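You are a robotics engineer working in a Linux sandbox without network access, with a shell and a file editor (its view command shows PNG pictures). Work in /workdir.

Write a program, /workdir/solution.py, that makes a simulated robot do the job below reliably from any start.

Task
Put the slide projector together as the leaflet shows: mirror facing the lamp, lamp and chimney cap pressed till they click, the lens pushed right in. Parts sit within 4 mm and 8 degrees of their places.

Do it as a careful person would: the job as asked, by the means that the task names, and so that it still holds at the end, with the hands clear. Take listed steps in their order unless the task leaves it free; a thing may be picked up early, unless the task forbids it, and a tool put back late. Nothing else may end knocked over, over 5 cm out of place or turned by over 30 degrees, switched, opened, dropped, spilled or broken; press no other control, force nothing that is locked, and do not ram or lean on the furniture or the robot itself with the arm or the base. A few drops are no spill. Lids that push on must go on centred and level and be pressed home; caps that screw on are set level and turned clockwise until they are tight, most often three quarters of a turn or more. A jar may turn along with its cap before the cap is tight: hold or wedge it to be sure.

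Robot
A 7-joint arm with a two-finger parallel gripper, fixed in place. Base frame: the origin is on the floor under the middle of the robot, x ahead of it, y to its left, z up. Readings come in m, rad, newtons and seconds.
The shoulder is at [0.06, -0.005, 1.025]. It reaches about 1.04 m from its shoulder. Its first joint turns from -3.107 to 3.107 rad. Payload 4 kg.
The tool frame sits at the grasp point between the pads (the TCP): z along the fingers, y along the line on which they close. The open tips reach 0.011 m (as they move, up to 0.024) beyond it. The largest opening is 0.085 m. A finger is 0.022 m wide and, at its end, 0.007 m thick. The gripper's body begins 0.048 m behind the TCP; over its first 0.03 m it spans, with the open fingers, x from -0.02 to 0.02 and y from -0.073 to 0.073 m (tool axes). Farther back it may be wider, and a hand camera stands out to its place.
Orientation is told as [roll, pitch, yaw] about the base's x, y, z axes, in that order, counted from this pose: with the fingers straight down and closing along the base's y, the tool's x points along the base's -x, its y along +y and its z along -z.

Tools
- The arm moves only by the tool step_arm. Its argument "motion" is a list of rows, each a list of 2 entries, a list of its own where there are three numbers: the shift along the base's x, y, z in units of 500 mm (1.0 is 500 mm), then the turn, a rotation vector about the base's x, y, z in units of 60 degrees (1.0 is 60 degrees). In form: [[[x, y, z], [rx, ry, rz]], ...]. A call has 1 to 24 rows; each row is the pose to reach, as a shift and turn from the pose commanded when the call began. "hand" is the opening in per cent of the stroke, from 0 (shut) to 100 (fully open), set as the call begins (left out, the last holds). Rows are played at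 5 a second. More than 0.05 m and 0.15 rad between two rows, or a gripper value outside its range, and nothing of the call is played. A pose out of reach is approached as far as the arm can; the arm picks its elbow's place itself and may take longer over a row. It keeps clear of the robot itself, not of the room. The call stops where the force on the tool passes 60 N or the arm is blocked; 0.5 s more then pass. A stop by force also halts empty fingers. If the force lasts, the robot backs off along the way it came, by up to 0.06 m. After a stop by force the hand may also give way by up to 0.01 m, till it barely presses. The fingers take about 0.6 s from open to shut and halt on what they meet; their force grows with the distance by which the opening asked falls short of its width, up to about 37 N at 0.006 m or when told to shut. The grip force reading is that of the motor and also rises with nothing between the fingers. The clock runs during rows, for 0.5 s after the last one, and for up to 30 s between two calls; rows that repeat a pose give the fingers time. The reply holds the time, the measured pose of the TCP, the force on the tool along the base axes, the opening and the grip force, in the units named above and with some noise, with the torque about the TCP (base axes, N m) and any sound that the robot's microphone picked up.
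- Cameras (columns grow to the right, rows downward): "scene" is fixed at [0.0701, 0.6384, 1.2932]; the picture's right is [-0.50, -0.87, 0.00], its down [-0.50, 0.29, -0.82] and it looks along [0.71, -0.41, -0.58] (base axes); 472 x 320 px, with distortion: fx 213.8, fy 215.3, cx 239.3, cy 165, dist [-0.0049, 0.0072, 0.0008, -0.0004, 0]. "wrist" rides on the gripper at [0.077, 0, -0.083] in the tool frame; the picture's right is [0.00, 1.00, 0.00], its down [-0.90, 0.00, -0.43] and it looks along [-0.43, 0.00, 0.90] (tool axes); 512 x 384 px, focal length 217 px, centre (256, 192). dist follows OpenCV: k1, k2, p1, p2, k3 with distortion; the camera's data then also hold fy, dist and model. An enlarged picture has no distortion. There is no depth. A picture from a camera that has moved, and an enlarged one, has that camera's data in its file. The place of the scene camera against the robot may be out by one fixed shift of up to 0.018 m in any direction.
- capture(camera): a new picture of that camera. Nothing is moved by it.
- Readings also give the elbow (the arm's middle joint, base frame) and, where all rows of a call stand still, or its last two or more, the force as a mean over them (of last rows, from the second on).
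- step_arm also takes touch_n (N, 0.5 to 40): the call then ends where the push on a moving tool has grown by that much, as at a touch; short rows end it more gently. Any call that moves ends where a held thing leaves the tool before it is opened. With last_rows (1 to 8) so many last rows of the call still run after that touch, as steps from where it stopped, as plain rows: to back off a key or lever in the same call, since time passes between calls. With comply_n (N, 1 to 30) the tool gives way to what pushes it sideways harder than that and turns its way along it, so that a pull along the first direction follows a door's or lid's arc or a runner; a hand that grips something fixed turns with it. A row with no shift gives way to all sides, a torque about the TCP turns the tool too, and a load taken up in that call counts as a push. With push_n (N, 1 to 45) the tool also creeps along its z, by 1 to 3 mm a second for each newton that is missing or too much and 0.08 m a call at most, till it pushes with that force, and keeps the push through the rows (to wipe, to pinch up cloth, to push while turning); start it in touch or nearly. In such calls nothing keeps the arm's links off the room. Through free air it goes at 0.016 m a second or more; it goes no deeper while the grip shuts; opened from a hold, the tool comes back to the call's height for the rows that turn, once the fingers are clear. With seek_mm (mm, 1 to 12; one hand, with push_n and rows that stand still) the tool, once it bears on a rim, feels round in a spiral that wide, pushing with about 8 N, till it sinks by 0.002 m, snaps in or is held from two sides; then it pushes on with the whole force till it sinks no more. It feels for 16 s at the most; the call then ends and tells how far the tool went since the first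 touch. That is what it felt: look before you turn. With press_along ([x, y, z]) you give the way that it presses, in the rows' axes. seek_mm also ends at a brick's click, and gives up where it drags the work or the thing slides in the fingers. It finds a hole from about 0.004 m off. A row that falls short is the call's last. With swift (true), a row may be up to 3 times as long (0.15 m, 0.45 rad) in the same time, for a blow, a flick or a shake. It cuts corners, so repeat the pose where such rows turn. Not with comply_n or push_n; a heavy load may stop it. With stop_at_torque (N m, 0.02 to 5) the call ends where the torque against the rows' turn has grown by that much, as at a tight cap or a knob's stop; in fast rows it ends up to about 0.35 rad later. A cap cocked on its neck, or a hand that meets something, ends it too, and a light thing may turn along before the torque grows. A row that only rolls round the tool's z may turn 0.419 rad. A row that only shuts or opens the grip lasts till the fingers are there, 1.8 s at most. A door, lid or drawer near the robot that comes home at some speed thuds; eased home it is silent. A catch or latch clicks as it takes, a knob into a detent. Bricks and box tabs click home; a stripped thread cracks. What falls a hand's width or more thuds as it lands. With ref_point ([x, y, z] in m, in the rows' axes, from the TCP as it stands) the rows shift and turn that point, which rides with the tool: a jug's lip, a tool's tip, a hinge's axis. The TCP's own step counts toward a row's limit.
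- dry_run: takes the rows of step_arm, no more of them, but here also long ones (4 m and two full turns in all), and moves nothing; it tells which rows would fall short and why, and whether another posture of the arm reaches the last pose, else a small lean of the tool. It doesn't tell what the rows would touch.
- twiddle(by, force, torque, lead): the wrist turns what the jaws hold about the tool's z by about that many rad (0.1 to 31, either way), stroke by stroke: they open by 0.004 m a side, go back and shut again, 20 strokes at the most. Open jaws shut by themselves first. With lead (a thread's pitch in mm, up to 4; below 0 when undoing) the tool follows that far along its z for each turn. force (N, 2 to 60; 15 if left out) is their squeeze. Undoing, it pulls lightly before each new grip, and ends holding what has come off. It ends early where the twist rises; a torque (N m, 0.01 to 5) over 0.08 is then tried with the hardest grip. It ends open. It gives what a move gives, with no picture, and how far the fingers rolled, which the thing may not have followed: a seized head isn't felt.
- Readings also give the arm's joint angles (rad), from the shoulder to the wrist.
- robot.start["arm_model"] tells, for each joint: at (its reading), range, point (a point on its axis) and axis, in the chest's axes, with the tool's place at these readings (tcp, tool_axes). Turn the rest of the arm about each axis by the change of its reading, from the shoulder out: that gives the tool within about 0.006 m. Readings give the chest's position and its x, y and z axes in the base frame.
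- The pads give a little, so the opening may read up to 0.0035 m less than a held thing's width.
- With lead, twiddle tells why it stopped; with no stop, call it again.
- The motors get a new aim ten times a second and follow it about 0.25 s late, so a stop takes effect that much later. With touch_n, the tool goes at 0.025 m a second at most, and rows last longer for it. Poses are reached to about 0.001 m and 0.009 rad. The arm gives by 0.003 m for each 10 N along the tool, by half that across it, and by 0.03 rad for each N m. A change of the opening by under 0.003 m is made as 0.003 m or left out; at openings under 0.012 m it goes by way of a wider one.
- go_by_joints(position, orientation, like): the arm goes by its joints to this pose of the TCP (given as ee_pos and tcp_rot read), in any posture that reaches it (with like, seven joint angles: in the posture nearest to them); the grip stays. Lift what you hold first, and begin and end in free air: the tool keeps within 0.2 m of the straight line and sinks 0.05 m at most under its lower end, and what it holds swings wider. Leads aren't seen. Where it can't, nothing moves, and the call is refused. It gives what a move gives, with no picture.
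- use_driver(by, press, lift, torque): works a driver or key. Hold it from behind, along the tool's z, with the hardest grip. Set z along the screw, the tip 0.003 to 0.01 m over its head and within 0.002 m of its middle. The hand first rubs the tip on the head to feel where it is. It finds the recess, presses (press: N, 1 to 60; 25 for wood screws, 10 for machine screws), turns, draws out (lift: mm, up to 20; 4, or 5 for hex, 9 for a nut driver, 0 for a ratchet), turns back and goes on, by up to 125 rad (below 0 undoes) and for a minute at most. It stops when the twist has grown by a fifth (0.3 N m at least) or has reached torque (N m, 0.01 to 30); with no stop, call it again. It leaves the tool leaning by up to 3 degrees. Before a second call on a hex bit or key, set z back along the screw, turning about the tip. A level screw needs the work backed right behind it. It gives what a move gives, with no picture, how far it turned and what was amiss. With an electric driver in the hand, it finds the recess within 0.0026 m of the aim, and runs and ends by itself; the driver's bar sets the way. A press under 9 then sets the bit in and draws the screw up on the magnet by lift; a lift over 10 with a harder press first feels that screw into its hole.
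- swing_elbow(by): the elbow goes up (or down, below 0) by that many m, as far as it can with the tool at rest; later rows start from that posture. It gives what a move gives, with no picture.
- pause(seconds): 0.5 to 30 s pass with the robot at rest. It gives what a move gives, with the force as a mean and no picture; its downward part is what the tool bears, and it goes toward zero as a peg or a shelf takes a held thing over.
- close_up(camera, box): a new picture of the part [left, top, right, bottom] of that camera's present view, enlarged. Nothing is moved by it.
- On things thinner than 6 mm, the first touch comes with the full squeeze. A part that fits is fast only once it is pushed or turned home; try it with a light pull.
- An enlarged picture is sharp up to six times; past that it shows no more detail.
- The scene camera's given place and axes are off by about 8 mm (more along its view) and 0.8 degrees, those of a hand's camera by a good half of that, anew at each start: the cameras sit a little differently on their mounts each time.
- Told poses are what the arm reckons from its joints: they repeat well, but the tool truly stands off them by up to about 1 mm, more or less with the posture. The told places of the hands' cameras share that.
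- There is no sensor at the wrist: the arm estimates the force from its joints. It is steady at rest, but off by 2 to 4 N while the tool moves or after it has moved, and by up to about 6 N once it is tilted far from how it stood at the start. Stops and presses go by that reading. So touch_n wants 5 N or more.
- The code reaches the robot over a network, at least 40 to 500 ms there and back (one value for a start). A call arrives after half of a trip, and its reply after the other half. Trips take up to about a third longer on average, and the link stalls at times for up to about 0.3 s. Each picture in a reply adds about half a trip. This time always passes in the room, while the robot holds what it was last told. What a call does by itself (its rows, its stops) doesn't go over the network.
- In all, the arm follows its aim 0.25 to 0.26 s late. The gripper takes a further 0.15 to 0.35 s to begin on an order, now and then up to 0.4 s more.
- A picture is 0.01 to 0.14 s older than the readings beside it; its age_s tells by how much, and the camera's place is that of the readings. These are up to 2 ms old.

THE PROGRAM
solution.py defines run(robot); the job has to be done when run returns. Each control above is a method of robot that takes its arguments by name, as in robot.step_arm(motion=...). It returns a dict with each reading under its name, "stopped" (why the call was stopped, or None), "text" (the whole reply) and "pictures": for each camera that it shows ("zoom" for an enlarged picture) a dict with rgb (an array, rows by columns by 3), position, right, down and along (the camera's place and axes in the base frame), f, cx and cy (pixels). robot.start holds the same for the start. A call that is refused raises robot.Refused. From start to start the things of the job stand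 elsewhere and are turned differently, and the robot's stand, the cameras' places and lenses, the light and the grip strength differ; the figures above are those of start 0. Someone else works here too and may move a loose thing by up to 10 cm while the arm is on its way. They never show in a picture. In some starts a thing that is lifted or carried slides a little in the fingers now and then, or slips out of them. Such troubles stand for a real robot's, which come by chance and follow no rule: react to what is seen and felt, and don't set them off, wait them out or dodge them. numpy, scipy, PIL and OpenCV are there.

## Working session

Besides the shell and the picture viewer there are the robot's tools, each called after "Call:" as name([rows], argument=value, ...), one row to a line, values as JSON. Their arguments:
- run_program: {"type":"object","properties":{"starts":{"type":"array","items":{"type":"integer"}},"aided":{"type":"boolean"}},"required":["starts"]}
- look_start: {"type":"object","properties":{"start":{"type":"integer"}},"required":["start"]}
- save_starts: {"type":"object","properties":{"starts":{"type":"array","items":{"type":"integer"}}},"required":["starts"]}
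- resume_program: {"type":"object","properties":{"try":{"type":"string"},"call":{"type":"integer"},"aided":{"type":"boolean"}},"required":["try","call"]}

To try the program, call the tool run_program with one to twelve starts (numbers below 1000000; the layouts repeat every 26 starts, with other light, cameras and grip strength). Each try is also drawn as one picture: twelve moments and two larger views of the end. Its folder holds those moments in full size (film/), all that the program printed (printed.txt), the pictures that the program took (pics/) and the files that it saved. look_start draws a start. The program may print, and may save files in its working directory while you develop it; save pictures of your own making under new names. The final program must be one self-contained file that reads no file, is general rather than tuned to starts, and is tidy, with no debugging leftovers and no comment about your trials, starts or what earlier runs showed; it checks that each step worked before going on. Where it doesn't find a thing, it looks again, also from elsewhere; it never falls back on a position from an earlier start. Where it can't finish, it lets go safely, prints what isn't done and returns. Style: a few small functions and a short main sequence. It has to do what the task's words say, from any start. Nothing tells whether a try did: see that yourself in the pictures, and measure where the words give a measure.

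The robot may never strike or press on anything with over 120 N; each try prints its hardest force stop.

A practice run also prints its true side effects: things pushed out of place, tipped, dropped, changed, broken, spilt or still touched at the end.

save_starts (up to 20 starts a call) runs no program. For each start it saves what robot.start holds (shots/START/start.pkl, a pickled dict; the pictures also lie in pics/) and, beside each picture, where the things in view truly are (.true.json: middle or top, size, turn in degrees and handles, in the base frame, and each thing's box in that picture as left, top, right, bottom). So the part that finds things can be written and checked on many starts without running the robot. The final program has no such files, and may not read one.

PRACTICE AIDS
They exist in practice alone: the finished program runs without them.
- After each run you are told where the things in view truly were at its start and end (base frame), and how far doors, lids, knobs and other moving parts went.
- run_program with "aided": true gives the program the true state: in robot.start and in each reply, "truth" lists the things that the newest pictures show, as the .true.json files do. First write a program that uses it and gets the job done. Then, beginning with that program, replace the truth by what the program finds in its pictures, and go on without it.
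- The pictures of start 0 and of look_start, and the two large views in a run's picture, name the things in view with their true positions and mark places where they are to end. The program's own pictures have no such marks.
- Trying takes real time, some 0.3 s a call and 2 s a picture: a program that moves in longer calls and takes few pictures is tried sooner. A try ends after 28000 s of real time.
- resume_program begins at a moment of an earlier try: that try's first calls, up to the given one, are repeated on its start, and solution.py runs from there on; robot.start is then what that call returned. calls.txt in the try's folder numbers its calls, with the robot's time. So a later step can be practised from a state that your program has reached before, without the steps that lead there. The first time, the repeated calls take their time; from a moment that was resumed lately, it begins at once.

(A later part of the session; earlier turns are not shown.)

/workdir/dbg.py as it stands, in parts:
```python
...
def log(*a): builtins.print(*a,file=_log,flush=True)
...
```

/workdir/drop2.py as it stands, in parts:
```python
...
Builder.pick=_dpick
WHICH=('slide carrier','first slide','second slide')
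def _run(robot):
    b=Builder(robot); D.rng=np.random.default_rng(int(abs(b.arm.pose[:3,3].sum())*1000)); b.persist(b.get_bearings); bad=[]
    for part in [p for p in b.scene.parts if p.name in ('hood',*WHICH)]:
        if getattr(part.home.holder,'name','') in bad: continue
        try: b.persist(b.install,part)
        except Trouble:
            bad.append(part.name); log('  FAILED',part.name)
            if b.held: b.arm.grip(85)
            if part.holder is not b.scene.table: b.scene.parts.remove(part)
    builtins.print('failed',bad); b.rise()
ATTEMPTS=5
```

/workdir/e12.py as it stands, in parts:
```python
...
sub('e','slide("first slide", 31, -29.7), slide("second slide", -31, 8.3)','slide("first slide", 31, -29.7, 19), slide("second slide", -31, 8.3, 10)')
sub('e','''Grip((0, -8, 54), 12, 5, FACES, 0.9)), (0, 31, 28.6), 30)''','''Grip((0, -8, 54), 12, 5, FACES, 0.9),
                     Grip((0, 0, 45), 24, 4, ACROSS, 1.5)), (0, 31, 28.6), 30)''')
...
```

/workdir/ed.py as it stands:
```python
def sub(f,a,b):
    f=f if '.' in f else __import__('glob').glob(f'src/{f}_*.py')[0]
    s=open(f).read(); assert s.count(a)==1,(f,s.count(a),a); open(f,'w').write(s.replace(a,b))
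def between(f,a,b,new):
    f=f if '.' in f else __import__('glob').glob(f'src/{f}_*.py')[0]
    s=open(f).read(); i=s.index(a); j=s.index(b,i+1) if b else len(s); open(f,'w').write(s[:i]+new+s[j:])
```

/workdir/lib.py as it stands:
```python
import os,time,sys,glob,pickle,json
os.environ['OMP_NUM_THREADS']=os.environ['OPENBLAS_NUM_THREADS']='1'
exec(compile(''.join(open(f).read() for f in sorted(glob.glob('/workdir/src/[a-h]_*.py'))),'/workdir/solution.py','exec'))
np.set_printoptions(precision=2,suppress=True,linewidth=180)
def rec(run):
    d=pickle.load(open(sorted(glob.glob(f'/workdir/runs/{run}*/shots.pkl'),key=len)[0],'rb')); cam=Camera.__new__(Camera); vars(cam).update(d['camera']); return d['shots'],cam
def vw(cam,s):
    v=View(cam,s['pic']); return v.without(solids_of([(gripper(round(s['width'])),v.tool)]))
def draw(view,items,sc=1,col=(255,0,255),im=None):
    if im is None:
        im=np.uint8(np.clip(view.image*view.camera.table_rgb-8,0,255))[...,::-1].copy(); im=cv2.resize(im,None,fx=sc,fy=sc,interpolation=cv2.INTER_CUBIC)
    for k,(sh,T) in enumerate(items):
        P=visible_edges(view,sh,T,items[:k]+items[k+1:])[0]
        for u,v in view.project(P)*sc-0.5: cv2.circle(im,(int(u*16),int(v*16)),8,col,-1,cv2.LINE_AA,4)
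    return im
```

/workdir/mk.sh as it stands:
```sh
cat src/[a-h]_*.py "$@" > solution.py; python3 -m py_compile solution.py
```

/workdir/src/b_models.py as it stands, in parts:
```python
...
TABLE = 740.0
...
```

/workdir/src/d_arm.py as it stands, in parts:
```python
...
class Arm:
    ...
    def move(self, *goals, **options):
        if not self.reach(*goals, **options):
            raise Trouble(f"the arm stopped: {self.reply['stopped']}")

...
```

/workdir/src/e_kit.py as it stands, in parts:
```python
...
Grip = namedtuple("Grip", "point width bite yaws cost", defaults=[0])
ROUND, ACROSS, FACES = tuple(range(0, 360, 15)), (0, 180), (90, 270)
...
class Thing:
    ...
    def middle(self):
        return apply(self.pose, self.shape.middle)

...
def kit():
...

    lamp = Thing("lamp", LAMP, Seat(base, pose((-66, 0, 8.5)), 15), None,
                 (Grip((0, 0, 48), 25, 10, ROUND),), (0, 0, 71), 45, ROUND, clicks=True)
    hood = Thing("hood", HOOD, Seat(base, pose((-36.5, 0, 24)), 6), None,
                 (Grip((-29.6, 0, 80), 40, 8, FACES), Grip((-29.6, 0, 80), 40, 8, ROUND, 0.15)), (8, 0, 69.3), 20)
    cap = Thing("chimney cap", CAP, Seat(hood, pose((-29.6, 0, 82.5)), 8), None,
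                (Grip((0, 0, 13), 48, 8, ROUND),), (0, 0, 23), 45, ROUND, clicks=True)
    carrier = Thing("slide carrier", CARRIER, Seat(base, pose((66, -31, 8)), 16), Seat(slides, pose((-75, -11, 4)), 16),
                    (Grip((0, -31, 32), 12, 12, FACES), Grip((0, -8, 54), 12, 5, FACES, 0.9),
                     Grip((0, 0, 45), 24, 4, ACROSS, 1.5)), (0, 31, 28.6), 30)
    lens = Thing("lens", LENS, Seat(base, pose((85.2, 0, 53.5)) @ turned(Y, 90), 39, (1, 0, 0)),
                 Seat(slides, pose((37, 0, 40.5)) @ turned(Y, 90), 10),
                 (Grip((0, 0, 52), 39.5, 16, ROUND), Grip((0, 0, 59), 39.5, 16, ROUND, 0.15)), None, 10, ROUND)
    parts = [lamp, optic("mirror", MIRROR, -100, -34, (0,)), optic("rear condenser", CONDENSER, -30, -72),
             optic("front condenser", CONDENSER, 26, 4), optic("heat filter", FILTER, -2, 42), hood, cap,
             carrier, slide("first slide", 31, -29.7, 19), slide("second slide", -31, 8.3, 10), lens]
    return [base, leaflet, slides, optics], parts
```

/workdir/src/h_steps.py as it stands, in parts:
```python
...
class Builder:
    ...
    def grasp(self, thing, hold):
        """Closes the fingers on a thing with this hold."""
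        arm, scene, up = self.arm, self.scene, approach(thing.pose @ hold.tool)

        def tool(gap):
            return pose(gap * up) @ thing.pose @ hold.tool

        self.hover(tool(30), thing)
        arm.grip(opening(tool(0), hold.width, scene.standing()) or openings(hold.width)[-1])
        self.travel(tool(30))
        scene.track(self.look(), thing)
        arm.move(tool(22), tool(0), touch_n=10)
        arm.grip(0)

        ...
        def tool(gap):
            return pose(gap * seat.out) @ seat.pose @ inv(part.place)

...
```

Call:
run_program(starts=[1,3,8,16,5,11], aided=true)

```text
start 1: the program ran to its end; ended at 430 s after 163 calls; force stops 0; side effects: none; picture: runs/034_start1/film.png
truly, at the start (base frame, m): projector base middle [0.676, 0.098, 0.782], turned 21.0 degrees; lamp mirror middle [0.496, 0.372, 0.779], turned -88.0 degrees; condenser lens middle [0.494, 0.41, 0.779], turned -88.0 degrees; heat filter middle [0.498, 0.296, 0.779], turned -88.0 degrees; condenser lens middle [0.497, 0.334, 0.779], turned -88.0 degrees; lamp hood middle [0.837, 0.453, 0.785], turned -104.0 degrees; slide carrier middle [0.612, -0.06, 0.773], turned -68.0 degrees; mountain slide middle [0.639, -0.098, 0.769], turned -68.0 degrees; mountain slide middle [0.653, -0.133, 0.769], turned -68.0 degrees; projection lens middle [0.674, -0.187, 0.781], turned -68.0 degrees; projector lamp middle [0.64, 0.228, 0.752], turned 83.0 degrees; chimney cap middle [0.814, -0.126, 0.751], turned 76.0 degrees; optics block middle [0.497, 0.338, 0.75], turned -88.0 degrees
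truly, at the end (base frame, m): projector base middle [0.655, 0.097, 0.782], turned 21.0 degrees; lamp mirror middle [0.496, 0.372, 0.779], turned -88.0 degrees; condenser lens middle [0.494, 0.41, 0.779], turned -88.0 degrees; heat filter middle [0.498, 0.296, 0.779], turned -88.0 degrees; condenser lens middle [0.497, 0.334, 0.779], turned -88.0 degrees; lamp hood middle [0.622, 0.083, 0.809], turned 21.0 degrees; slide carrier middle [0.548, -0.442, 0.746], turned 5.0 degrees; mountain slide middle [0.653, -0.133, 0.769], turned -68.0 degrees; projection lens middle [0.674, -0.186, 0.781], turned -68.0 degrees; projector lamp middle [0.64, 0.228, 0.752], turned 83.0 degrees; chimney cap middle [0.814, -0.126, 0.751], turned 76.0 degrees; slide block middle [0.65, -0.125, 0.754], turned -68.0 degrees
failed ['slide carrier']

start 3: the program ran to its end; ended at 1085 s after 437 calls; force stops 0; side effects: none; picture: runs/034_start3/film.png
truly, at the start (base frame, m): projector base middle [0.623, -0.015, 0.782], turned 171.0 degrees; lamp mirror middle [0.526, 0.35, 0.779], turned -111.0 degrees; condenser lens middle [0.54, 0.386, 0.779], turned -111.0 degrees; heat filter middle [0.498, 0.279, 0.779], turned -111.0 degrees; condenser lens middle [0.512, 0.315, 0.779], turned -111.0 degrees; lamp hood middle [0.764, 0.2, 0.785], turned -97.0 degrees; slide carrier middle [0.576, -0.171, 0.773], turned -105.0 degrees; mountain slide middle [0.575, -0.217, 0.769], turned -105.0 degrees; mountain slide middle [0.565, -0.254, 0.769], turned -105.0 degrees; projection lens middle [0.549, -0.309, 0.781], turned -105.0 degrees; projector lamp middle [0.584, 0.161, 0.753], turned -46.0 degrees; chimney cap middle [0.702, -0.259, 0.751], turned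 -30.0 degrees; slide block middle [0.567, -0.246, 0.754], turned -105.0 degrees; projector leaflet middle [0.939, -0.036, 0.873], turned -89.0 degrees
truly, at the end (base frame, m): projector base middle [0.623, -0.015, 0.782], turned 171.0 degrees; lamp mirror middle [0.526, 0.35, 0.779], turned -111.0 degrees; condenser lens middle [0.54, 0.386, 0.779], turned -111.0 degrees; heat filter middle [0.498, 0.279, 0.779], turned -111.0 degrees; condenser lens middle [0.512, 0.315, 0.779], turned -111.0 degrees; lamp hood middle [0.66, -0.02, 0.809], turned 171.0 degrees; slide carrier middle [0.563, 0.025, 0.777], turned 171.0 degrees; mountain slide middle [0.535, 0.081, 0.741], turned -179.0 degrees; mountain slide middle [0.516, 0.177, 0.741], turned -100.0 degrees; projection lens middle [0.549, -0.309, 0.781], turned -105.0 degrees; projector lamp middle [0.584, 0.161, 0.753], turned -46.0 degrees; chimney cap middle [0.702, -0.259, 0.751], turned -30.0 degrees; optics block middle [0.514, 0.319, 0.75], turned -111.0 degrees
failed ['first slide', 'second slide']

start 8: the program ran to its end; ended at 345 s after 134 calls; force stops 0; side effects: none; picture: runs/034_start8/film.png
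truly, at the start (base frame, m): projector base middle [0.713, 0.076, 0.782], turned -98.0 degrees; lamp mirror middle [0.571, 0.328, 0.779], turned -91.0 degrees; condenser lens middle [0.571, 0.366, 0.779], turned -91.0 degrees; heat filter middle [0.57, 0.252, 0.779], turned -91.0 degrees; condenser lens middle [0.57, 0.29, 0.779], turned -91.0 degrees; lamp hood middle [0.803, 0.343, 0.785], turned 52.0 degrees; slide carrier middle [0.579, -0.311, 0.773], turned -74.0 degrees; mountain slide middle [0.602, -0.352, 0.769], turned -74.0 degrees; mountain slide middle [0.613, -0.388, 0.769], turned -74.0 degrees; projection lens middle [0.629, -0.443, 0.781], turned -74.0 degrees; projector lamp middle [0.578, -0.017, 0.753], turned 134.0 degrees; chimney cap middle [0.741, -0.147, 0.751], turned -141.0 degrees; slide block middle [0.61, -0.38, 0.754], turned -74.0 degrees
truly, at the end (base frame, m): projector base middle [0.713, 0.076, 0.782], turned -98.0 degrees; heat filter middle [0.57, 0.252, 0.779], turned -91.0 degrees; condenser lens middle [0.57, 0.29, 0.779], turned -91.0 degrees; lamp hood middle [0.718, 0.112, 0.809], turned -98.0 degrees; slide carrier middle [0.553, -0.205, 0.746], turned 120.0 degrees; mountain slide middle [0.602, -0.351, 0.769], turned -74.0 degrees; mountain slide middle [0.613, -0.387, 0.769], turned -74.0 degrees; projection lens middle [0.629, -0.443, 0.781], turned -74.0 degrees; projector lamp middle [0.578, -0.017, 0.753], turned 134.0 degrees; chimney cap middle [0.741, -0.147, 0.751], turned -141.0 degrees; slide block middle [0.61, -0.38, 0.754], turned -74.0 degrees
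failed ['slide carrier']

start 16: the program ran to its end; ended at 432 s after 141 calls; force stops 0; side effects: none; picture: runs/034_start16/film.png
truly, at the start (base frame, m): projector base middle [0.608, 0.042, 0.782], turned 31.0 degrees; lamp mirror middle [0.504, 0.348, 0.779], turned -75.0 degrees; condenser lens middle [0.494, 0.385, 0.779], turned -75.0 degrees; heat filter middle [0.523, 0.275, 0.779], turned -75.0 degrees; condenser lens middle [0.513, 0.311, 0.779], turned -75.0 degrees; lamp hood middle [0.773, 0.326, 0.785], turned 162.0 degrees; slide carrier middle [0.703, -0.277, 0.773], turned -112.0 degrees; mountain slide middle [0.696, -0.323, 0.769], turned -112.0 degrees; mountain slide middle [0.682, -0.358, 0.769], turned -112.0 degrees; projection lens middle [0.66, -0.412, 0.781], turned -112.0 degrees; projector lamp middle [0.637, 0.268, 0.753], turned 162.0 degrees; chimney cap middle [0.782, -0.138, 0.751], turned 33.0 degrees; slide block middle [0.685, -0.35, 0.754], turned -112.0 degrees
truly, at the end (base frame, m): projector base middle [0.608, 0.042, 0.782], turned 31.0 degrees; lamp mirror middle [0.504, 0.348, 0.779], turned -75.0 degrees; condenser lens middle [0.494, 0.385, 0.779], turned -75.0 degrees; heat filter middle [0.523, 0.275, 0.779], turned -75.0 degrees; condenser lens middle [0.513, 0.311, 0.779], turned -75.0 degrees; lamp hood middle [0.578, 0.023, 0.809], turned 30.0 degrees; slide carrier middle [0.623, -0.173, 0.746], turned 123.0 degrees; mountain slide middle [0.696, -0.323, 0.769], turned -112.0 degrees; mountain slide middle [0.682, -0.358, 0.769], turned -112.0 degrees; projection lens middle [0.66, -0.412, 0.781], turned -112.0 degrees; projector lamp middle [0.637, 0.268, 0.753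], turned 162.0 degrees; chimney cap middle [0.782, -0.138, 0.751], turned 33.0 degrees; slide block middle [0.685, -0.35, 0.754], turned -112.0 degrees
failed ['slide carrier']

start 5: the program ran to its end; ended at 455 s after 194 calls; force stops 0; side effects: none; picture: runs/034_start5/film.png
truly, at the start (base frame, m): projector base middle [0.591, -0.012, 0.782], turned 10.0 degrees; lamp mirror middle [0.431, 0.354, 0.779], turned -87.0 degrees; condenser lens middle [0.429, 0.392, 0.779], turned -87.0 degrees; heat filter middle [0.436, 0.278, 0.779], turned -87.0 degrees; condenser lens middle [0.433, 0.316, 0.779], turned -87.0 degrees; lamp hood middle [0.651, 0.403, 0.785], turned -1.0 degrees; slide carrier middle [0.48, -0.203, 0.773], turned -90.0 degrees; mountain slide middle [0.491, -0.249, 0.769], turned -90.0 degrees; mountain slide middle [0.491, -0.287, 0.769], turned -90.0 degrees; projection lens middle [0.49, -0.344, 0.781], turned -90.0 degrees; projector lamp middle [0.551, 0.27, 0.753], turned 65.0 degrees; chimney cap middle [0.706, -0.163, 0.751], turned -97.0 degrees; slide block middle [0.491, -0.278, 0.754], turned -90.0 degrees
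truly, at the end (base frame, m): projector base middle [0.591, -0.012, 0.782], turned 10.0 degrees; lamp mirror middle [0.431, 0.354, 0.779], turned -87.0 degrees; condenser lens middle [0.429, 0.392, 0.779], turned -87.0 degrees; heat filter middle [0.436, 0.278, 0.779], turned -87.0 degrees; condenser lens middle [0.433, 0.316, 0.779], turned -87.0 degrees; lamp hood middle [0.555, -0.019, 0.809], turned 11.0 degrees; slide carrier middle [0.513, -0.563, 0.746], turned -84.0 degrees; mountain slide middle [0.491, -0.248, 0.769], turned -90.0 degrees; mountain slide middle [0.491, -0.286, 0.769], turned -90.0 degrees; projection lens middle [0.49, -0.344, 0.781], turned -90.0 degrees; projector lamp middle [0.551, 0.27, 0.753], turned 65.0 degrees; chimney cap middle [0.706, -0.163, 0.751], turned -97.0 degrees; slide block middle [0.491, -0.278, 0.754], turned -90.0 degrees
failed ['slide carrier']

start 11: the program ran to its end; ended at 370 s after 147 calls; force stops 0; side effects: none; picture: runs/034_start11/film.png
truly, at the start (base frame, m): projector base middle [0.674, -0.033, 0.782], turned 152.0 degrees; lamp mirror middle [0.625, 0.255, 0.779], turned -93.0 degrees; condenser lens middle [0.627, 0.293, 0.779], turned -93.0 degrees; heat filter middle [0.622, 0.179, 0.779], turned -93.0 degrees; condenser lens middle [0.623, 0.217, 0.779], turned -93.0 degrees; lamp hood middle [0.837, 0.359, 0.785], turned 69.0 degrees; slide carrier middle [0.573, -0.208, 0.773], turned -71.0 degrees; mountain slide middle [0.598, -0.247, 0.769], turned -71.0 degrees; mountain slide middle [0.611, -0.283, 0.769], turned -71.0 degrees; projection lens middle [0.63, -0.337, 0.781], turned -71.0 degrees; projector lamp middle [0.744, 0.169, 0.753],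 turned 76.0 degrees; chimney cap middle [0.795, -0.231, 0.751], turned -75.0 degrees; slide block middle [0.608, -0.275, 0.754], turned -71.0 degrees
truly, at the end (base frame, m): lamp mirror middle [0.625, 0.255, 0.779], turned -93.0 degrees; condenser lens middle [0.627, 0.293, 0.779], turned -93.0 degrees; heat filter middle [0.622, 0.179, 0.779], turned -93.0 degrees; condenser lens middle [0.623, 0.217, 0.779], turned -93.0 degrees; slide carrier middle [0.563, 0.489, 0.746], turned -98.0 degrees; mountain slide middle [0.598, -0.247, 0.769], turned -71.0 degrees; mountain slide middle [0.61, -0.282, 0.769], turned -71.0 degrees; projection lens middle [0.63, -0.337, 0.781], turned -71.0 degrees; projector lamp middle [0.744, 0.169, 0.753], turned 76.0 degrees; optics block middle [0.624, 0.221, 0.75], turned -93.0 degrees
failed ['slide carrier']
```

```bash
cd /workdir; for s in 1 8 16 5 11 3; do echo "### $s"; awk '/DROP/{f=1} f' runs/034_start$s/log.txt | grep "find slide c\|find first\|find second\|plan \|TROUBLE\|hold \|DROP\|INSTALLED\|hand=0.0.* w [1-9]" | sed 's/J \[[^]]*\]//; s/array//; s/np.float64//' | cut -c1-150 | head -34; done
```

```text
### 1
  DROP slide carrier
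  !! TROUBLE test drop
    find slide carrier 1 True 0.40 level err [-0.4  0.2 -0.2] yaw 74.5 tilt 90.0/90 16.2s
   plan slide carrier True None 2.4s
  #94 243.5s 2 hand=0.0 [773.  135.  828.7] [   0.   15. -159.] F [ 4.7 -2.5 -0.2] w 52.1 
   plan slide carrier True None 2.3s
   plan slide carrier False (24, 1.5, ([-1.,  0., -0.]), 'table', (10.94)) 3.6s
  !! TROUBLE the arm stopped: stopped in row 3: the force on the tool changed by as much as was asked; the commanded pose now lies on the row's line, 
    find slide carrier 0 True 0.35 level err [ 0.3  0.8 -0.2] yaw 72.5 tilt 90.0/90 0.3s
   plan slide carrier True None 1.9s
   plan slide carrier False (24, 1.5, ([-1.,  0., -0.]), 'table', (11.21)) 3.2s
  !! TROUBLE the arm stopped: stopped in row 3: the force on the tool changed by as much as was asked; the commanded pose now lies on the row's line, 
    find slide carrier 0 True 0.34 level err [-0.1  0.6 -0.2] yaw 68.2 tilt 90.0/90 0.3s
   plan slide carrier True None 1.9s
   plan slide carrier False (24, 1.5, ([-1.,  0., -0.]), 'table', (11.37)) 3.1s
  !! TROUBLE the arm stopped: stopped in row 3: the force on the tool changed by as much as was asked; the commanded pose now lies on the row's line, 
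    find slide carrier 0 True 0.42 level err [ 0.4  1.1 -0.2] yaw 67.0 tilt 90.0/90 0.3s
   plan slide carrier True None 2.1s
   plan slide carrier False (24, 1.64, ([-1. ,  0. ,  0.3]), 'table', (11.83)) 3.5s
  !! TROUBLE the arm stopped: stopped in row 3: the force on the tool changed by as much as was asked; the commanded pose now lies on the row's line, 
  !! TROUBLE it failed too often
### 8
  DROP slide carrier
  !! TROUBLE test drop
    find slide carrier 1 True 0.54 level err [ 0.1 -0.5  0.1] yaw -113.4 tilt 90.0/90 20.6s
   plan slide carrier True None 1.4s
   plan slide carrier False (24, 2.05, ([ 0.9,  0. , -0.5]), 'slide block', (4.55)) 0.1s
  !! TROUBLE the arm stopped: stopped in row 3: the force on the tool changed by as much as was asked; the commanded pose now lies on the row's line, 
    find slide carrier 0 True 0.52 level err [ 0.7 -0.9  0.1] yaw -111.6 tilt 90.0/90 0.3s
   plan slide carrier True None 1.2s
   plan slide carrier False (24, 2.05, ([ 0.9,  0. , -0.5]), 'slide block', (5.19)) 0.1s
  !! TROUBLE the arm stopped: stopped in row 3: the force on the tool changed by as much as was asked; the commanded pose now lies on the row's line, 
    find slide carrier 0 True 0.53 level err [ 0.9 -0.9  0. ] yaw -109.0 tilt 90.0/90 0.3s
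   plan slide carrier True None 1.3s
   plan slide carrier False (24, 2.05, ([ 0.9,  0. , -0.5]), 'slide block', (4.76)) 0.1s
  !! TROUBLE the arm stopped: stopped in row 3: the force on the tool changed by as much as was asked; the commanded pose now lies on the row's line, 
    find slide carrier 0 True 0.52 level err [ 1.1 -0.7  0. ] yaw -110.0 tilt 90.0/90 0.3s
   plan slide carrier True None 1.1s
   plan slide carrier False (24, 2.05, ([ 0.9,  0. , -0.5]), 'slide block', (5.09)) 0.1s
  !! TROUBLE the arm stopped: stopped in row 3: the force on the tool changed by as much as was asked; the commanded pose now lies on the row's line, 
  !! TROUBLE it failed too often
### 16
  DROP slide carrier
  !! TROUBLE test drop
    find slide carrier 1 True 0.36 level err [ 1.5  0.  -0.1] yaw 7.1 tilt 90.2/90 24.4s
   plan slide carrier True None 1.8s
   plan slide carrier False (24, 1.5, ([ 1.,  0., -0.]), 'table', (12.31)) 4.3s
  !! TROUBLE the arm stopped: stopped in row 3: the force on the tool changed by as much as was asked; the commanded pose now lies on the row's line, 
    find slide carrier 0 True 0.33 level err [ 2.2  0.4 -0.1] yaw 8.4 tilt 90.2/90 0.4s
    find second slide 1 True 0.31 slide block err [ 1.3 -0.1 -0.3] yaw 0.3 tilt 0.3/0 11.9s
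   plan slide carrier True None 1.4s
   plan slide carrier False (24, 1.56, ([ 1.,  0., -0.]), 'table', (12.5)) 3.7s
  !! TROUBLE the arm stopped: stopped in row 3: the force on the tool changed by as much as was asked; the commanded pose now lies on the row's line, 
    find slide carrier 0 True 0.33 level err [ 1.6  0.3 -0.2] yaw 8.4 tilt 90.2/90 0.3s
   plan slide carrier True None 1.4s
   plan slide carrier False (24, 1.5, ([ 1.,  0., -0.]), 'table', (12.47)) 3.4s
  !! TROUBLE the arm stopped: stopped in row 3: the force on the tool changed by as much as was asked; the commanded pose now lies on the row's line, 
    find slide carrier 0 True 0.33 level err [ 1.4 -0.1 -0.2] yaw 8.3 tilt 90.2/90 0.3s
   plan slide carrier True None 1.3s
   plan slide carrier False (24, 1.5, ([ 1.,  0., -0.]), 'table', (12.81)) 3.4s
  !! TROUBLE the arm stopped: stopped in row 3: the force on the tool changed by as much as was asked; the commanded pose now lies on the row's line, 
  !! TROUBLE it failed too often
### 5
  DROP slide carrier
  !! TROUBLE test drop
    find slide carrier 1 True 0.51 level err [-0.3 -0.  -0.1] yaw -154.7 tilt 89.9/90 15.1s
   plan slide carrier True None 1.2s
   plan slide carrier False (24, 1.6, ([-1. ,  0. ,  0.3]), 'table', (11.17)) 3.2s
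  !! TROUBLE the arm stopped: stopped in row 3: the force on the tool changed by as much as was asked; the commanded pose now lies on the row's line, 
    find slide carrier 0 True 0.44 level err [-0.4  0.5 -0.1] yaw -153.9 tilt 89.9/90 0.2s
   plan slide carrier True None 0.9s
   plan slide carrier False (24, 1.6, ([-1. ,  0. ,  0.3]), 'table', (11.51)) 2.6s
  !! TROUBLE the arm stopped: stopped in row 3: the force on the tool changed by as much as was asked; the commanded pose now lies on the row's line, 
    find slide carrier 0 True 0.44 level err [-0.9  0.5 -0.1] yaw -153.8 tilt 89.9/90 0.2s
   plan slide carrier True None 0.9s
   plan slide carrier False (24, 1.6, ([-1. ,  0. ,  0.3]), 'table', (11.74)) 2.5s
  !! TROUBLE the arm stopped: stopped in row 3: the force on the tool changed by as much as was asked; the commanded pose now lies on the row's line, 
    find slide carrier 0 True 0.44 level err [-0.5 -0.1 -0.1] yaw -153.7 tilt 89.9/90 0.3s
   plan slide carrier True None 1.0s
   plan slide carrier False (24, 1.64, ([-1. ,  0. ,  0.3]), 'table', (11.94)) 2.8s
  !! TROUBLE the slide carrier is not between the fingers
  !! TROUBLE it failed too often
### 11
  DROP slide carrier
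  !! TROUBLE test drop
    find slide carrier 1 True 0.47 level err [ 0.1  0.3 -0.2] yaw -94.9 tilt 90.0/90 15.3s
   plan slide carrier True None 0.6s
   plan slide carrier False (24, 1.6, ([ 1. , -0. ,  0.3]), 'table', (11.87)) 0.8s
  !! TROUBLE the arm stopped: stopped in row 3: the force on the tool changed by as much as was asked; the commanded pose now lies on the row's line, 
    find slide carrier 0 True 0.47 level err [-0.6  0.8 -0.2] yaw -83.5 tilt 90.0/90 0.3s
   plan slide carrier True None 0.5s
   plan slide carrier False (24, 1.64, ([ 1. , -0. ,  0.3]), 'table', (12.45)) 0.7s
  !! TROUBLE the slide carrier is not between the fingers
    find slide carrier 1 True 0.47 level err [ 0.3  0.5 -0.1] yaw -4.5 tilt 90.1/90 17.2s
   plan slide carrier True None 0.5s
   plan slide carrier False (24, 1.6, ([ 1. , -0. ,  0.3]), 'table', (12.58)) 0.6s
  !! TROUBLE the slide carrier is not where it was
    find slide carrier 1 True 0.44 level err [0.4 0.4 0. ] yaw -9.9 tilt 90.0/90 14.9s
   plan slide carrier True None 0.6s
   plan slide carrier False (24, 1.5, ([ 1.,  0., -0.]), 'table', (12.32)) 0.8s
  !! TROUBLE the arm stopped: stopped in row 3: the force on the tool changed by as much as was asked; the commanded pose now lies on the row's line, 
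  !! TROUBLE it failed too often
### 3
  DROP slide carrier
  !! TROUBLE test drop
    find slide carrier 1 True 0.21 level err [-0.5 -5.7  2.7] yaw 0.7 tilt 0.1/12 20.1s
   plan slide carrier True (12, 0.0, ([ 0.,  0., -1.]), 'base', (0.0)) 0.0s
  #138 325.1s 2 hand=0.0 [682.6 228.3 784.8] [-0.  0. 69.] F [-0.1 -1.  -2. ] w 12.2 
    hold slide carrier slid [-3.9 -1.4  2.5] err [ 2.4  1.3 -0.9] 0.9] yaw 0.7 tilt 0.9/12
    hold slide carrier slid [-4.1 -1.2  2.2] err [ 2.3  1.2 -3.8] 3.8] yaw 0.6 tilt 0.4/11
  !! TROUBLE the slide carrier does not go in
  #150 365.1s 2 hand=0.0 [561.2  56.8 817. ] [   0.    1. -100.] F [-0.7  0.1 -2.1] w 12.2 
   plan slide carrier True (12.200000000000001, 0, ([-0., -0., -1.]), 'base', (0.04)) 0.1s
    hold slide carrier slid [-1.5 -1.2  3.1] err [1.4 1.1 0.2] 0.2] yaw 0.2 tilt 0.3/13
    hold slide carrier slid [-2.1 -1.   3.5] err [ 2.   1.  -3.2] 3.2] yaw 0.1 tilt 0.4/13
  !! TROUBLE the slide carrier does not go in
  #171 417.0s 2 hand=0.0 [568.5  59.1 819.6] [   0.    1. -100.] F [ 0.6 -2.  -1.7] w 12.2 
    find slide carrier 1 True 0.34 LOOSE err [ 1.5 -1.  -2.2] yaw -0.1 tilt 11.5/12 22.4s
   plan slide carrier True (12, 0.0, ([ 0.,  0., -1.]), 'base', (0.26)) 0.1s
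  #203 507.2s 2 hand=0.0 [682.2 229.3 772.7] [ -0. -13.  69.] F [-1.1 -2.7 -0.8] w 12.2 
    hold slide carrier slid [ 0.5 -1.5 -2.6] err [-0.4  1.5  0.9] -0.9] yaw 0.6 tilt 0.4/0
    hold slide carrier slid [ 0.1 -0.8 -2.6] err [0.2 0.8 0.8] -0.8] yaw 0.5 tilt 0.4/0
  INSTALLED slide carrier [ 0.3 -0.1  0.5] False
   plan first slide True (3, 0.225, ([ 0.,  0., -1.]), 'slide carrier', (0.23)) 0.2s
  #222 546.9s 2 hand=0.0 [ 575.7 -217.8  799.2] [  0.  -0. 165.] F [ 1.3 -2.5 -1.1] w 2.7 
  DROP first slide
  !! TROUBLE test drop
    find first slide 1 True 0.60 level err [ 0.4 -1.4  0.5] yaw 117.6 tilt 89.9/90 11.1s
   plan first slide True None 0.3s
   plan first slide False (49.6, 1.9100000000000001, ([-0.7,  0. ,  0.7]), 'table', (12.51)) 7.3s
  !! TROUBLE the first slide is not between the fingers
    find first slide 1 True 0.63 level err [ 1.  -0.8  0.4] yaw 164.4 tilt 90.0/90 12.6s
   plan first slide True None 0.2s
   plan first slide False None 7.5s
  !! TROUBLE the first slide cannot be brought home from where it is
    find first slide 1 True 0.64 level err [ 1.  -0.8  0.7] yaw -11.0 tilt 90.0/90 12.9s
   plan first slide True None 0.2s
```

```bash
cd /workdir; awk '/DROP/{f=1} f' runs/034_start8/log.txt | grep -A14 "plan slide carrier False" | sed 's/J \[[^]]*\]//' | cut -c1-150 | head -16; cat sv.py
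```

```text
   plan slide carrier False (24, 2.05, array([ 0.9,  0. , -0.5]), 'slide block', np.float64(4.55)) 0.1s
   pick
  #70 185.4s 13 [ 562.5 -221.6  888.4] [ -0.  30. -60.] F [1.7 1.2 2.2] w 85.1 
  #71 187.5s swing_elbow by=0.2 [ 562.6 -221.7  888.8] [ -0.  30. -60.] F [0.4 0.1 0.1] w 85.1  out of reach, approached as far as the arm can: row 1
  #72 pic
      fit 0.50 [ 0.   1.9  0.  -0.  -0.  -0.2] 483 base
    seen base err [0.2 1.6 0.6] yaw -0.1 tilt 0.2/0 0.4s
      fit 0.72 [-0.9  0.5 -0.  -0.  -0.   0.2] 147 slide block
    seen slide block err [ 0.5  0.1 -4.3] yaw 0.2 tilt 0.1/0 0.2s
      fit 0.67 [-0.7  0.5  0.   0.  -0.   0.1] 216 lamp
      fit 0.32 [-3.3 -0.7 -0.  -0.   0.   1.7] 198 lamp
      fit 0.33 [-3.4 -0.6 -0.  -0.   0.   1.9] 198 lamp
      fit 0.67 [-0.6  0.5  0.   0.  -0.   0.1] 216 lamp
    seen lamp err [-0.6 -0.5 -0.4] yaw 159.2 tilt 90.0/90 1.1s
      fit 0.78 [-0.3  1.  -0.  -0.   0.   0.9] 76 chimney cap
--
# show shots: python3 sv.py RUN call call ...   (draws the believed things over the pictures)
from lib import *
shots,cam=rec(sys.argv[1]); sc=Scene(); S={t.name:t.shape for t in sc.things}; ims=[]
for c in sys.argv[2:]:
    raw=c.endswith('r'); s=[s for s in shots if s['call']==int(c.rstrip('r'))][0]; cam.mount=s.get('mount',cam.mount); v=vw(cam,s)
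    items=[] if raw else [(S[n],T) for n,(T,h) in s.get('things',{}).items()]
    im=draw(v,[]); im=np.uint8(255*(im/255.)**0.7); im=draw(v,items,im=im)
    if not raw and s.get('fits') and s['fits'][-1][3]<0.4 and s['fits'][-1][0] in S: draw(v,[(S[s['fits'][-1][0]],s['fits'][-1][2])],col=(255,255,0),im=im)
    cv2.putText(im,c,(5,20),0,0.6,(0,0,255),2); ims.append(cv2.resize(im,(512,384)))
while len(ims)%min(3,len(ims)): ims.append(0*ims[0])
n=min(3,len(ims)); cv2.imwrite('m1.png',np.vstack([np.hstack(ims[i:i+n]) for i in range(0,len(ims),n)]))
```

```bash
cd /workdir; awk '/DROP/{f=1} f' runs/034_start8/log.txt | grep -A34 "plan slide carrier False" | grep "#" | sed 's/J \[[^]]*\]//' | cut -c1-150 | head -8; python3 sv.py 034_start8 75r 75 && echo ok
```

```text
  #70 185.4s 13 [ 562.5 -221.6  888.4] [ -0.  30. -60.] F [1.7 1.2 2.2] w 85.1 
  #71 187.5s swing_elbow by=0.2 [ 562.6 -221.7  888.8] [ -0.  30. -60.] F [0.4 0.1 0.1] w 85.1  out of reach, approached as far as the arm can: row 1
  #72 pic
  #73 193.5s 2 hand=44.5 [ 562.5 -221.7  888.7] [ -0.  30. -60.] F [0.4 0.1 0.1] w 37.6 
  #74 197.9s 4 touch_n=14 [ 562.4 -222.1  799.6] [ -0.  30. -60.] F [ 0.5 -0.1  2.1] w 37.6 
  #75 pic
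  #76 201.2s 3 touch_n=10 [ 562.3 -222.   777.7] [ -0.  30. -60.] F [-0.2  0.5  3.7] w 37.6  stopped in row 3: the force on the tool changed by as muc
  #89 232.6s 17 [ 563.5 -222.9  888. ] [ -0.  30. -60.] F [-1.4  1.2  2.4] w 85.1 
ok
```

View /workdir/m1.png

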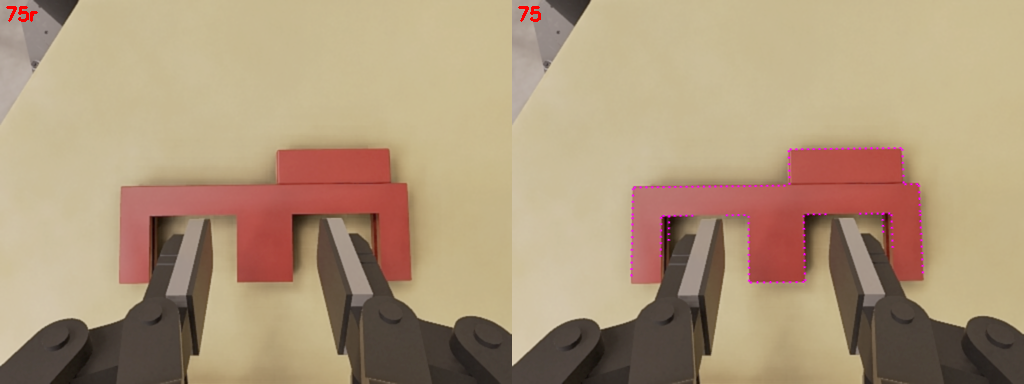

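```bash
cd /workdir; awk '/DROP first/{f=1} f' runs/034_start3/log.txt | grep -A1 -B2 "hand=0.0\|plan .* False\|find .* slide " | grep "#.*\(hand=0\|touch_n=10\)\|plan .* False\|find .* slide \|TROUBLE\|hold\|seen .* slide" | sed 's/J \[[^]]*\]//; s/array//; s/np.float64//' | cut -c1-170 | head -50
```

```text
  #228 559.6s 2 hand=0.0 [487.  128.6 902.5] [-12.   6. 135.] F [ 0.9 -1.7 -1.4] w 0.0 
    find first slide 1 True 0.60 level err [ 0.4 -1.4  0.5] yaw 117.6 tilt 89.9/90 11.1s
   plan first slide False (49.6, 1.9100000000000001, ([-0.7,  0. ,  0.7]), 'table', (12.51)) 7.3s
    seen first slide err [ 0.2 -1.2  0.5] yaw 116.0 tilt 89.9/90 0.6s
  #253 625.2s 3 touch_n=10 [510.8  87.6 763.5] [ 0. 45. 94.] F [-0.7 -1.7 -3.3] w 63.8 
  #254 627.0s 2 hand=0.0 [511.3  87.8 766.8] [ 0. 45. 93.] F [-0.7  0.7  4.1] w 0.0 
    find first slide 1 True 0.63 level err [ 1.  -0.8  0.4] yaw 164.4 tilt 90.0/90 12.6s
   plan first slide False None 7.5s
  !! TROUBLE the first slide cannot be brought home from where it is
    find first slide 1 True 0.64 level err [ 1.  -0.8  0.7] yaw -11.0 tilt 90.0/90 12.9s
   plan first slide False None 8.1s
  !! TROUBLE the first slide cannot be brought home from where it is
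    find first slide 1 True 0.65 level err [ 1.1 -0.9  0.6] yaw 101.1 tilt 90.1/90 13.4s
   plan first slide False None 7.5s
  !! TROUBLE the first slide cannot be brought home from where it is
    seen second slide err [ 0.3 -0.5 -0.5] yaw -0.1 tilt 0.2/0 0.1s
  #316 795.3s 3 touch_n=10 [ 565.4 -254.4  794.7] [  0.   0. 165.] F [-0.9 -2.4 -2.4] w 17.1 
  #317 796.8s 2 hand=0.0 [ 565.4 -254.4  794.9] [  0.   0. 165.] F [-0.9 -2.4 -2.1] w 2.7 
  #323 810.5s 2 hand=0.0 [487.4 129.3 891.5] [ 15.   7. -96.] F [-0.1 -1.3 -2.9] w 0.0 
    find second slide 1 True 0.72 level err [ 0.3 -1.4  0.6] yaw -169.7 tilt 90.0/90 10.9s
   plan second slide False (49.6, 1.9100000000000001, ([-1. ,  0. , -0.3]), 'table', (11.2)) 4.0s
    seen second slide err [ 0.2 -1.8  0.6] yaw -167.9 tilt 90.0/90 0.6s
  #348 873.2s 3 touch_n=10 [458.8 195.5 764.3] [ 0. 15. 82.] F [ 0.7 -0.8 -1.9] w 63.8 
  #349 875.0s 2 hand=0.0 [459.4 196.8 768.4] [-0. 15. 82.] F [-0.9 -1.5  5.1] w 0.0 
    find second slide 1 True 0.72 level err [ 0.7 -1.2  0.6] yaw 118.8 tilt 89.9/90 11.2s
   plan second slide False (49.6, 1.9100000000000001, ([-1.,  0., -0.]), 'table', (11.44)) 4.0s
    seen second slide err [ 0.3 -1.8  0.6] yaw 118.6 tilt 89.9/90 0.7s
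  #376 944.7s 3 touch_n=10 [467.4 170.6 762.2] [ 0. -0. 81.] F [ 0.5 -1.3 -2.2] w 63.1 
  #377 946.9s 2 hand=0.0 [467.8 171.3 766.5] [-0. -0. 81.] F [-1.2  1.   4.3] w 0.0 
    find second slide 1 True 0.71 level err [ 0.8 -1.2  0.5] yaw -21.7 tilt 90.0/90 11.6s
   plan second slide False (49.6, 1.9100000000000001, ([-1.,  0., -0.]), 'table', (11.51)) 4.1s
    seen second slide err [1.  0.1 0.5] yaw -22.2 tilt 90.0/90 0.7s
  #404 1014.0s 3 touch_n=10 [483.2 192.9 762.5] [   0.    0. -100.] F [-0.3 -1.2  0.9] w 63.1 
  #405 1015.6s 2 hand=0.0 [483.  193.8 766.3] [   0.    0. -100.] F [-2.2 -0.9  5.1] w 0.0 
    find second slide 1 True 0.73 level err [ 0.5 -0.5  0.3] yaw -172.5 tilt 89.8/90 10.4s
   plan second slide False (49.6, 1.9100000000000001, ([-1.,  0., -0.]), 'table', (11.52)) 3.6s
    seen second slide err [0.8 0.4 0.3] yaw -172.1 tilt 89.8/90 0.7s
  #432 1076.6s 3 touch_n=10 [499.4 185.9 762. ] [  0.  -0. -99.] F [-1.4 -1.6  0.4] w 63.1 
  #433 1078.5s 2 hand=0.0 [500.3 187.  766.2] [  0.   0. -99.] F [-2.6 -2.4  5.1] w 0.0 
```

```bash
cd /workdir; cat > e14.py <<'E'
from ed import *
sub('e','''Grip((0, -8, 54), 12, 5, FACES, 0.9),
                     Grip((0, 0, 45), 24, 4, ACROSS, 1.5)), (0, 31, 28.6), 30)''','''Grip((0, -8, 54), 12, 5, FACES, 0.9)), (0, 31, 28.6), 30)''')
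sub('h','''        arm.move(tool(22), tool(0), touch_n=10)
''','''        flat = thing.middle[2] < TABLE + 3  # then the fingertips have to brush the table
        arm.move(tool(22), tool(-2 * flat), touch_n=10)
''')
sub('drop2.py',"WHICH=('slide carrier','first slide','second slide')","WHICH=('first slide','second slide')")
sub('drop2.py',"('hood',*WHICH)","('hood','slide carrier',*WHICH)")
sub('drop2.py',"ATTEMPTS=5","ATTEMPTS=4")
E
python3 e14.py; sh mk.sh dbg.py drop2.py
cat > dl.sh <<'E'
for d in runs/$1_start*; do echo "### $d"; awk '/DROP/{f=1} f' $d/log.txt | grep "find first\|find second\|plan .*(\|plan .*False\|TROUBLE\|hold \|DROP\|INSTALLED\|hand=0.0.* w " | grep -v "test drop" | sed 's/J \[[^]]*\]//; s/array//; s/np.float64//; s/00000000000001//; s/  */ /g' | cut -c1-120 | head -${2:-30}; done
E
```

```text
(no output)
```

Call:
run_program(starts=[1,3,8,16], aided=true)

```text
start 1: the program ran to its end; ended at 543 s after 226 calls; force stops 0; side effects: none; picture: runs/035_start1/film.png
truly, at the start (base frame, m): projector base middle [0.676, 0.098, 0.782], turned 21.0 degrees; lamp mirror middle [0.496, 0.372, 0.779], turned -88.0 degrees; condenser lens middle [0.494, 0.41, 0.779], turned -88.0 degrees; heat filter middle [0.498, 0.296, 0.779], turned -88.0 degrees; condenser lens middle [0.497, 0.334, 0.779], turned -88.0 degrees; lamp hood middle [0.837, 0.453, 0.785], turned -104.0 degrees; slide carrier middle [0.612, -0.06, 0.773], turned -68.0 degrees; mountain slide middle [0.639, -0.098, 0.769], turned -68.0 degrees; mountain slide middle [0.653, -0.133, 0.769], turned -68.0 degrees; projection lens middle [0.674, -0.187, 0.781], turned -68.0 degrees; projector lamp middle [0.64, 0.228, 0.752], turned 83.0 degrees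; chimney cap middle [0.814, -0.126, 0.751], turned 76.0 degrees; optics block middle [0.497, 0.338, 0.75], turned -88.0 degrees
truly, at the end (base frame, m): projector base middle [0.633, 0.093, 0.782], turned 22.0 degrees; lamp mirror middle [0.496, 0.372, 0.779], turned -88.0 degrees; condenser lens middle [0.494, 0.41, 0.779], turned -88.0 degrees; heat filter middle [0.498, 0.296, 0.779], turned -88.0 degrees; condenser lens middle [0.497, 0.334, 0.779], turned -88.0 degrees; lamp hood middle [0.6, 0.079, 0.809], turned 22.0 degrees; slide carrier middle [0.706, 0.089, 0.777], turned 23.0 degrees; mountain slide middle [0.695, 0.118, 0.794], turned -157.0 degrees; mountain slide middle [0.718, 0.06, 0.794], turned -157.0 degrees; projection lens middle [0.674, -0.186, 0.781], turned -69.0 degrees; projector lamp middle [0.64, 0.228, 0.752], turned 83.0 degrees; chimney cap middle [0.814, -0.126, 0.751], turned 76.0 degrees; slide block middle [0.65, -0.124, 0.754], turned -69.0 degrees; optics block middle [0.497, 0.338, 0.75], turned -88.0 degrees
failed []

start 3: the program ran to its end; ended at 474 s after 208 calls; force stops 0; side effects: none; picture: runs/035_start3/film.png
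truly, at the start (base frame, m): projector base middle [0.623, -0.015, 0.782], turned 171.0 degrees; lamp mirror middle [0.526, 0.35, 0.779], turned -111.0 degrees; condenser lens middle [0.54, 0.386, 0.779], turned -111.0 degrees; heat filter middle [0.498, 0.279, 0.779], turned -111.0 degrees; condenser lens middle [0.512, 0.315, 0.779], turned -111.0 degrees; lamp hood middle [0.764, 0.2, 0.785], turned -97.0 degrees; slide carrier middle [0.576, -0.171, 0.773], turned -105.0 degrees; mountain slide middle [0.575, -0.217, 0.769], turned -105.0 degrees; mountain slide middle [0.565, -0.254, 0.769], turned -105.0 degrees; projection lens middle [0.549, -0.309, 0.781], turned -105.0 degrees; projector lamp middle [0.584, 0.161, 0.753], turned -46.0 degrees; chimney cap middle [0.702, -0.259, 0.751], turned -30.0 degrees; slide block middle [0.567, -0.246, 0.754], turned -105.0 degrees; projector leaflet middle [0.939, -0.036, 0.873], turned -89.0 degrees
truly, at the end (base frame, m): projector base middle [0.623, -0.015, 0.782], turned 171.0 degrees; lamp mirror middle [0.526, 0.35, 0.779], turned -111.0 degrees; condenser lens middle [0.54, 0.386, 0.779], turned -111.0 degrees; heat filter middle [0.498, 0.279, 0.779], turned -111.0 degrees; condenser lens middle [0.512, 0.315, 0.779], turned -111.0 degrees; lamp hood middle [0.66, -0.021, 0.809], turned 171.0 degrees; slide carrier middle [0.563, 0.026, 0.777], turned 171.0 degrees; mountain slide middle [0.558, -0.004, 0.794], turned 170.0 degrees; mountain slide middle [0.517, 0.09, 0.741], turned -89.0 degrees; projection lens middle [0.549, -0.31, 0.781], turned -106.0 degrees; projector lamp middle [0.584, 0.161, 0.753], turned -46.0 degrees; chimney cap middle [0.702, -0.259, 0.751], turned -30.0 degrees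; optics block middle [0.514, 0.319, 0.75], turned -111.0 degrees
failed ['second slide']

start 8: the program ran to its end; ended at 437 s after 177 calls; force stops 0; side effects: none; picture: runs/035_start8/film.png
truly, at the start (base frame, m): projector base middle [0.713, 0.076, 0.782], turned -98.0 degrees; lamp mirror middle [0.571, 0.328, 0.779], turned -91.0 degrees; condenser lens middle [0.571, 0.366, 0.779], turned -91.0 degrees; heat filter middle [0.57, 0.252, 0.779], turned -91.0 degrees; condenser lens middle [0.57, 0.29, 0.779], turned -91.0 degrees; lamp hood middle [0.803, 0.343, 0.785], turned 52.0 degrees; slide carrier middle [0.579, -0.311, 0.773], turned -74.0 degrees; mountain slide middle [0.602, -0.352, 0.769], turned -74.0 degrees; mountain slide middle [0.613, -0.388, 0.769], turned -74.0 degrees; projection lens middle [0.629, -0.443, 0.781], turned -74.0 degrees; projector lamp middle [0.578, -0.017, 0.753], turned 134.0 degrees; chimney cap middle [0.741, -0.147, 0.751], turned -141.0 degrees; slide block middle [0.61, -0.38, 0.754], turned -74.0 degrees
truly, at the end (base frame, m): projector base middle [0.713, 0.076, 0.782], turned -98.0 degrees; lamp mirror middle [0.571, 0.328, 0.779], turned -91.0 degrees; condenser lens middle [0.571, 0.366, 0.779], turned -91.0 degrees; heat filter middle [0.57, 0.252, 0.779], turned -91.0 degrees; condenser lens middle [0.57, 0.29, 0.779], turned -91.0 degrees; lamp hood middle [0.718, 0.112, 0.809], turned -98.0 degrees; slide carrier middle [0.673, 0.015, 0.777], turned -98.0 degrees; mountain slide middle [0.704, 0.011, 0.794], turned -98.0 degrees; mountain slide middle [0.618, 0.13, 0.741], turned 13.0 degrees; projection lens middle [0.629, -0.443, 0.781], turned -74.0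 degrees; projector lamp middle [0.578, -0.017, 0.753], turned 134.0 degrees; chimney cap middle [0.741, -0.147, 0.751], turned -141.0 degrees; optics block middle [0.57, 0.294, 0.75], turned -91.0 degrees
failed ['second slide']

start 16: the program ran to its end; ended at 652 s after 233 calls; force stops 0; side effects: sp slide0 on the floor; sp slide1 on the floor; picture: runs/035_start16/film.png
truly, at the start (base frame, m): projector base middle [0.608, 0.042, 0.782], turned 31.0 degrees; lamp mirror middle [0.504, 0.348, 0.779], turned -75.0 degrees; condenser lens middle [0.494, 0.385, 0.779], turned -75.0 degrees; heat filter middle [0.523, 0.275, 0.779], turned -75.0 degrees; condenser lens middle [0.513, 0.311, 0.779], turned -75.0 degrees; lamp hood middle [0.773, 0.326, 0.785], turned 162.0 degrees; slide carrier middle [0.703, -0.277, 0.773], turned -112.0 degrees; mountain slide middle [0.696, -0.323, 0.769], turned -112.0 degrees; mountain slide middle [0.682, -0.358, 0.769], turned -112.0 degrees; projection lens middle [0.66, -0.412, 0.781], turned -112.0 degrees; projector lamp middle [0.637, 0.268, 0.753], turned 162.0 degrees; chimney cap middle [0.782, -0.138, 0.751], turned 33.0 degrees; slide block middle [0.685, -0.35, 0.754], turned -112.0 degrees
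truly, at the end (base frame, m): projector base middle [0.608, 0.042, 0.782], turned 31.0 degrees; lamp mirror middle [0.504, 0.348, 0.779], turned -75.0 degrees; condenser lens middle [0.494, 0.385, 0.779], turned -75.0 degrees; heat filter middle [0.523, 0.275, 0.779], turned -75.0 degrees; condenser lens middle [0.513, 0.311, 0.779], turned -75.0 degrees; lamp hood middle [0.577, 0.024, 0.809], turned 30.0 degrees; slide carrier middle [0.682, 0.049, 0.777], turned 31.0 degrees; mountain slide middle [0.721, -0.406, 0.001], turned 177.0 degrees; mountain slide middle [-0.078, -0.419, 0.001], turned 124.0 degrees; projection lens middle [0.66, -0.412, 0.781], turned -112.0 degrees; projector lamp middle [0.637, 0.268, 0.753], turned 162.0 degrees; chimney cap middle [0.782, -0.138, 0.751], turned 33.0 degrees
failed ['first slide', 'second slide']
```

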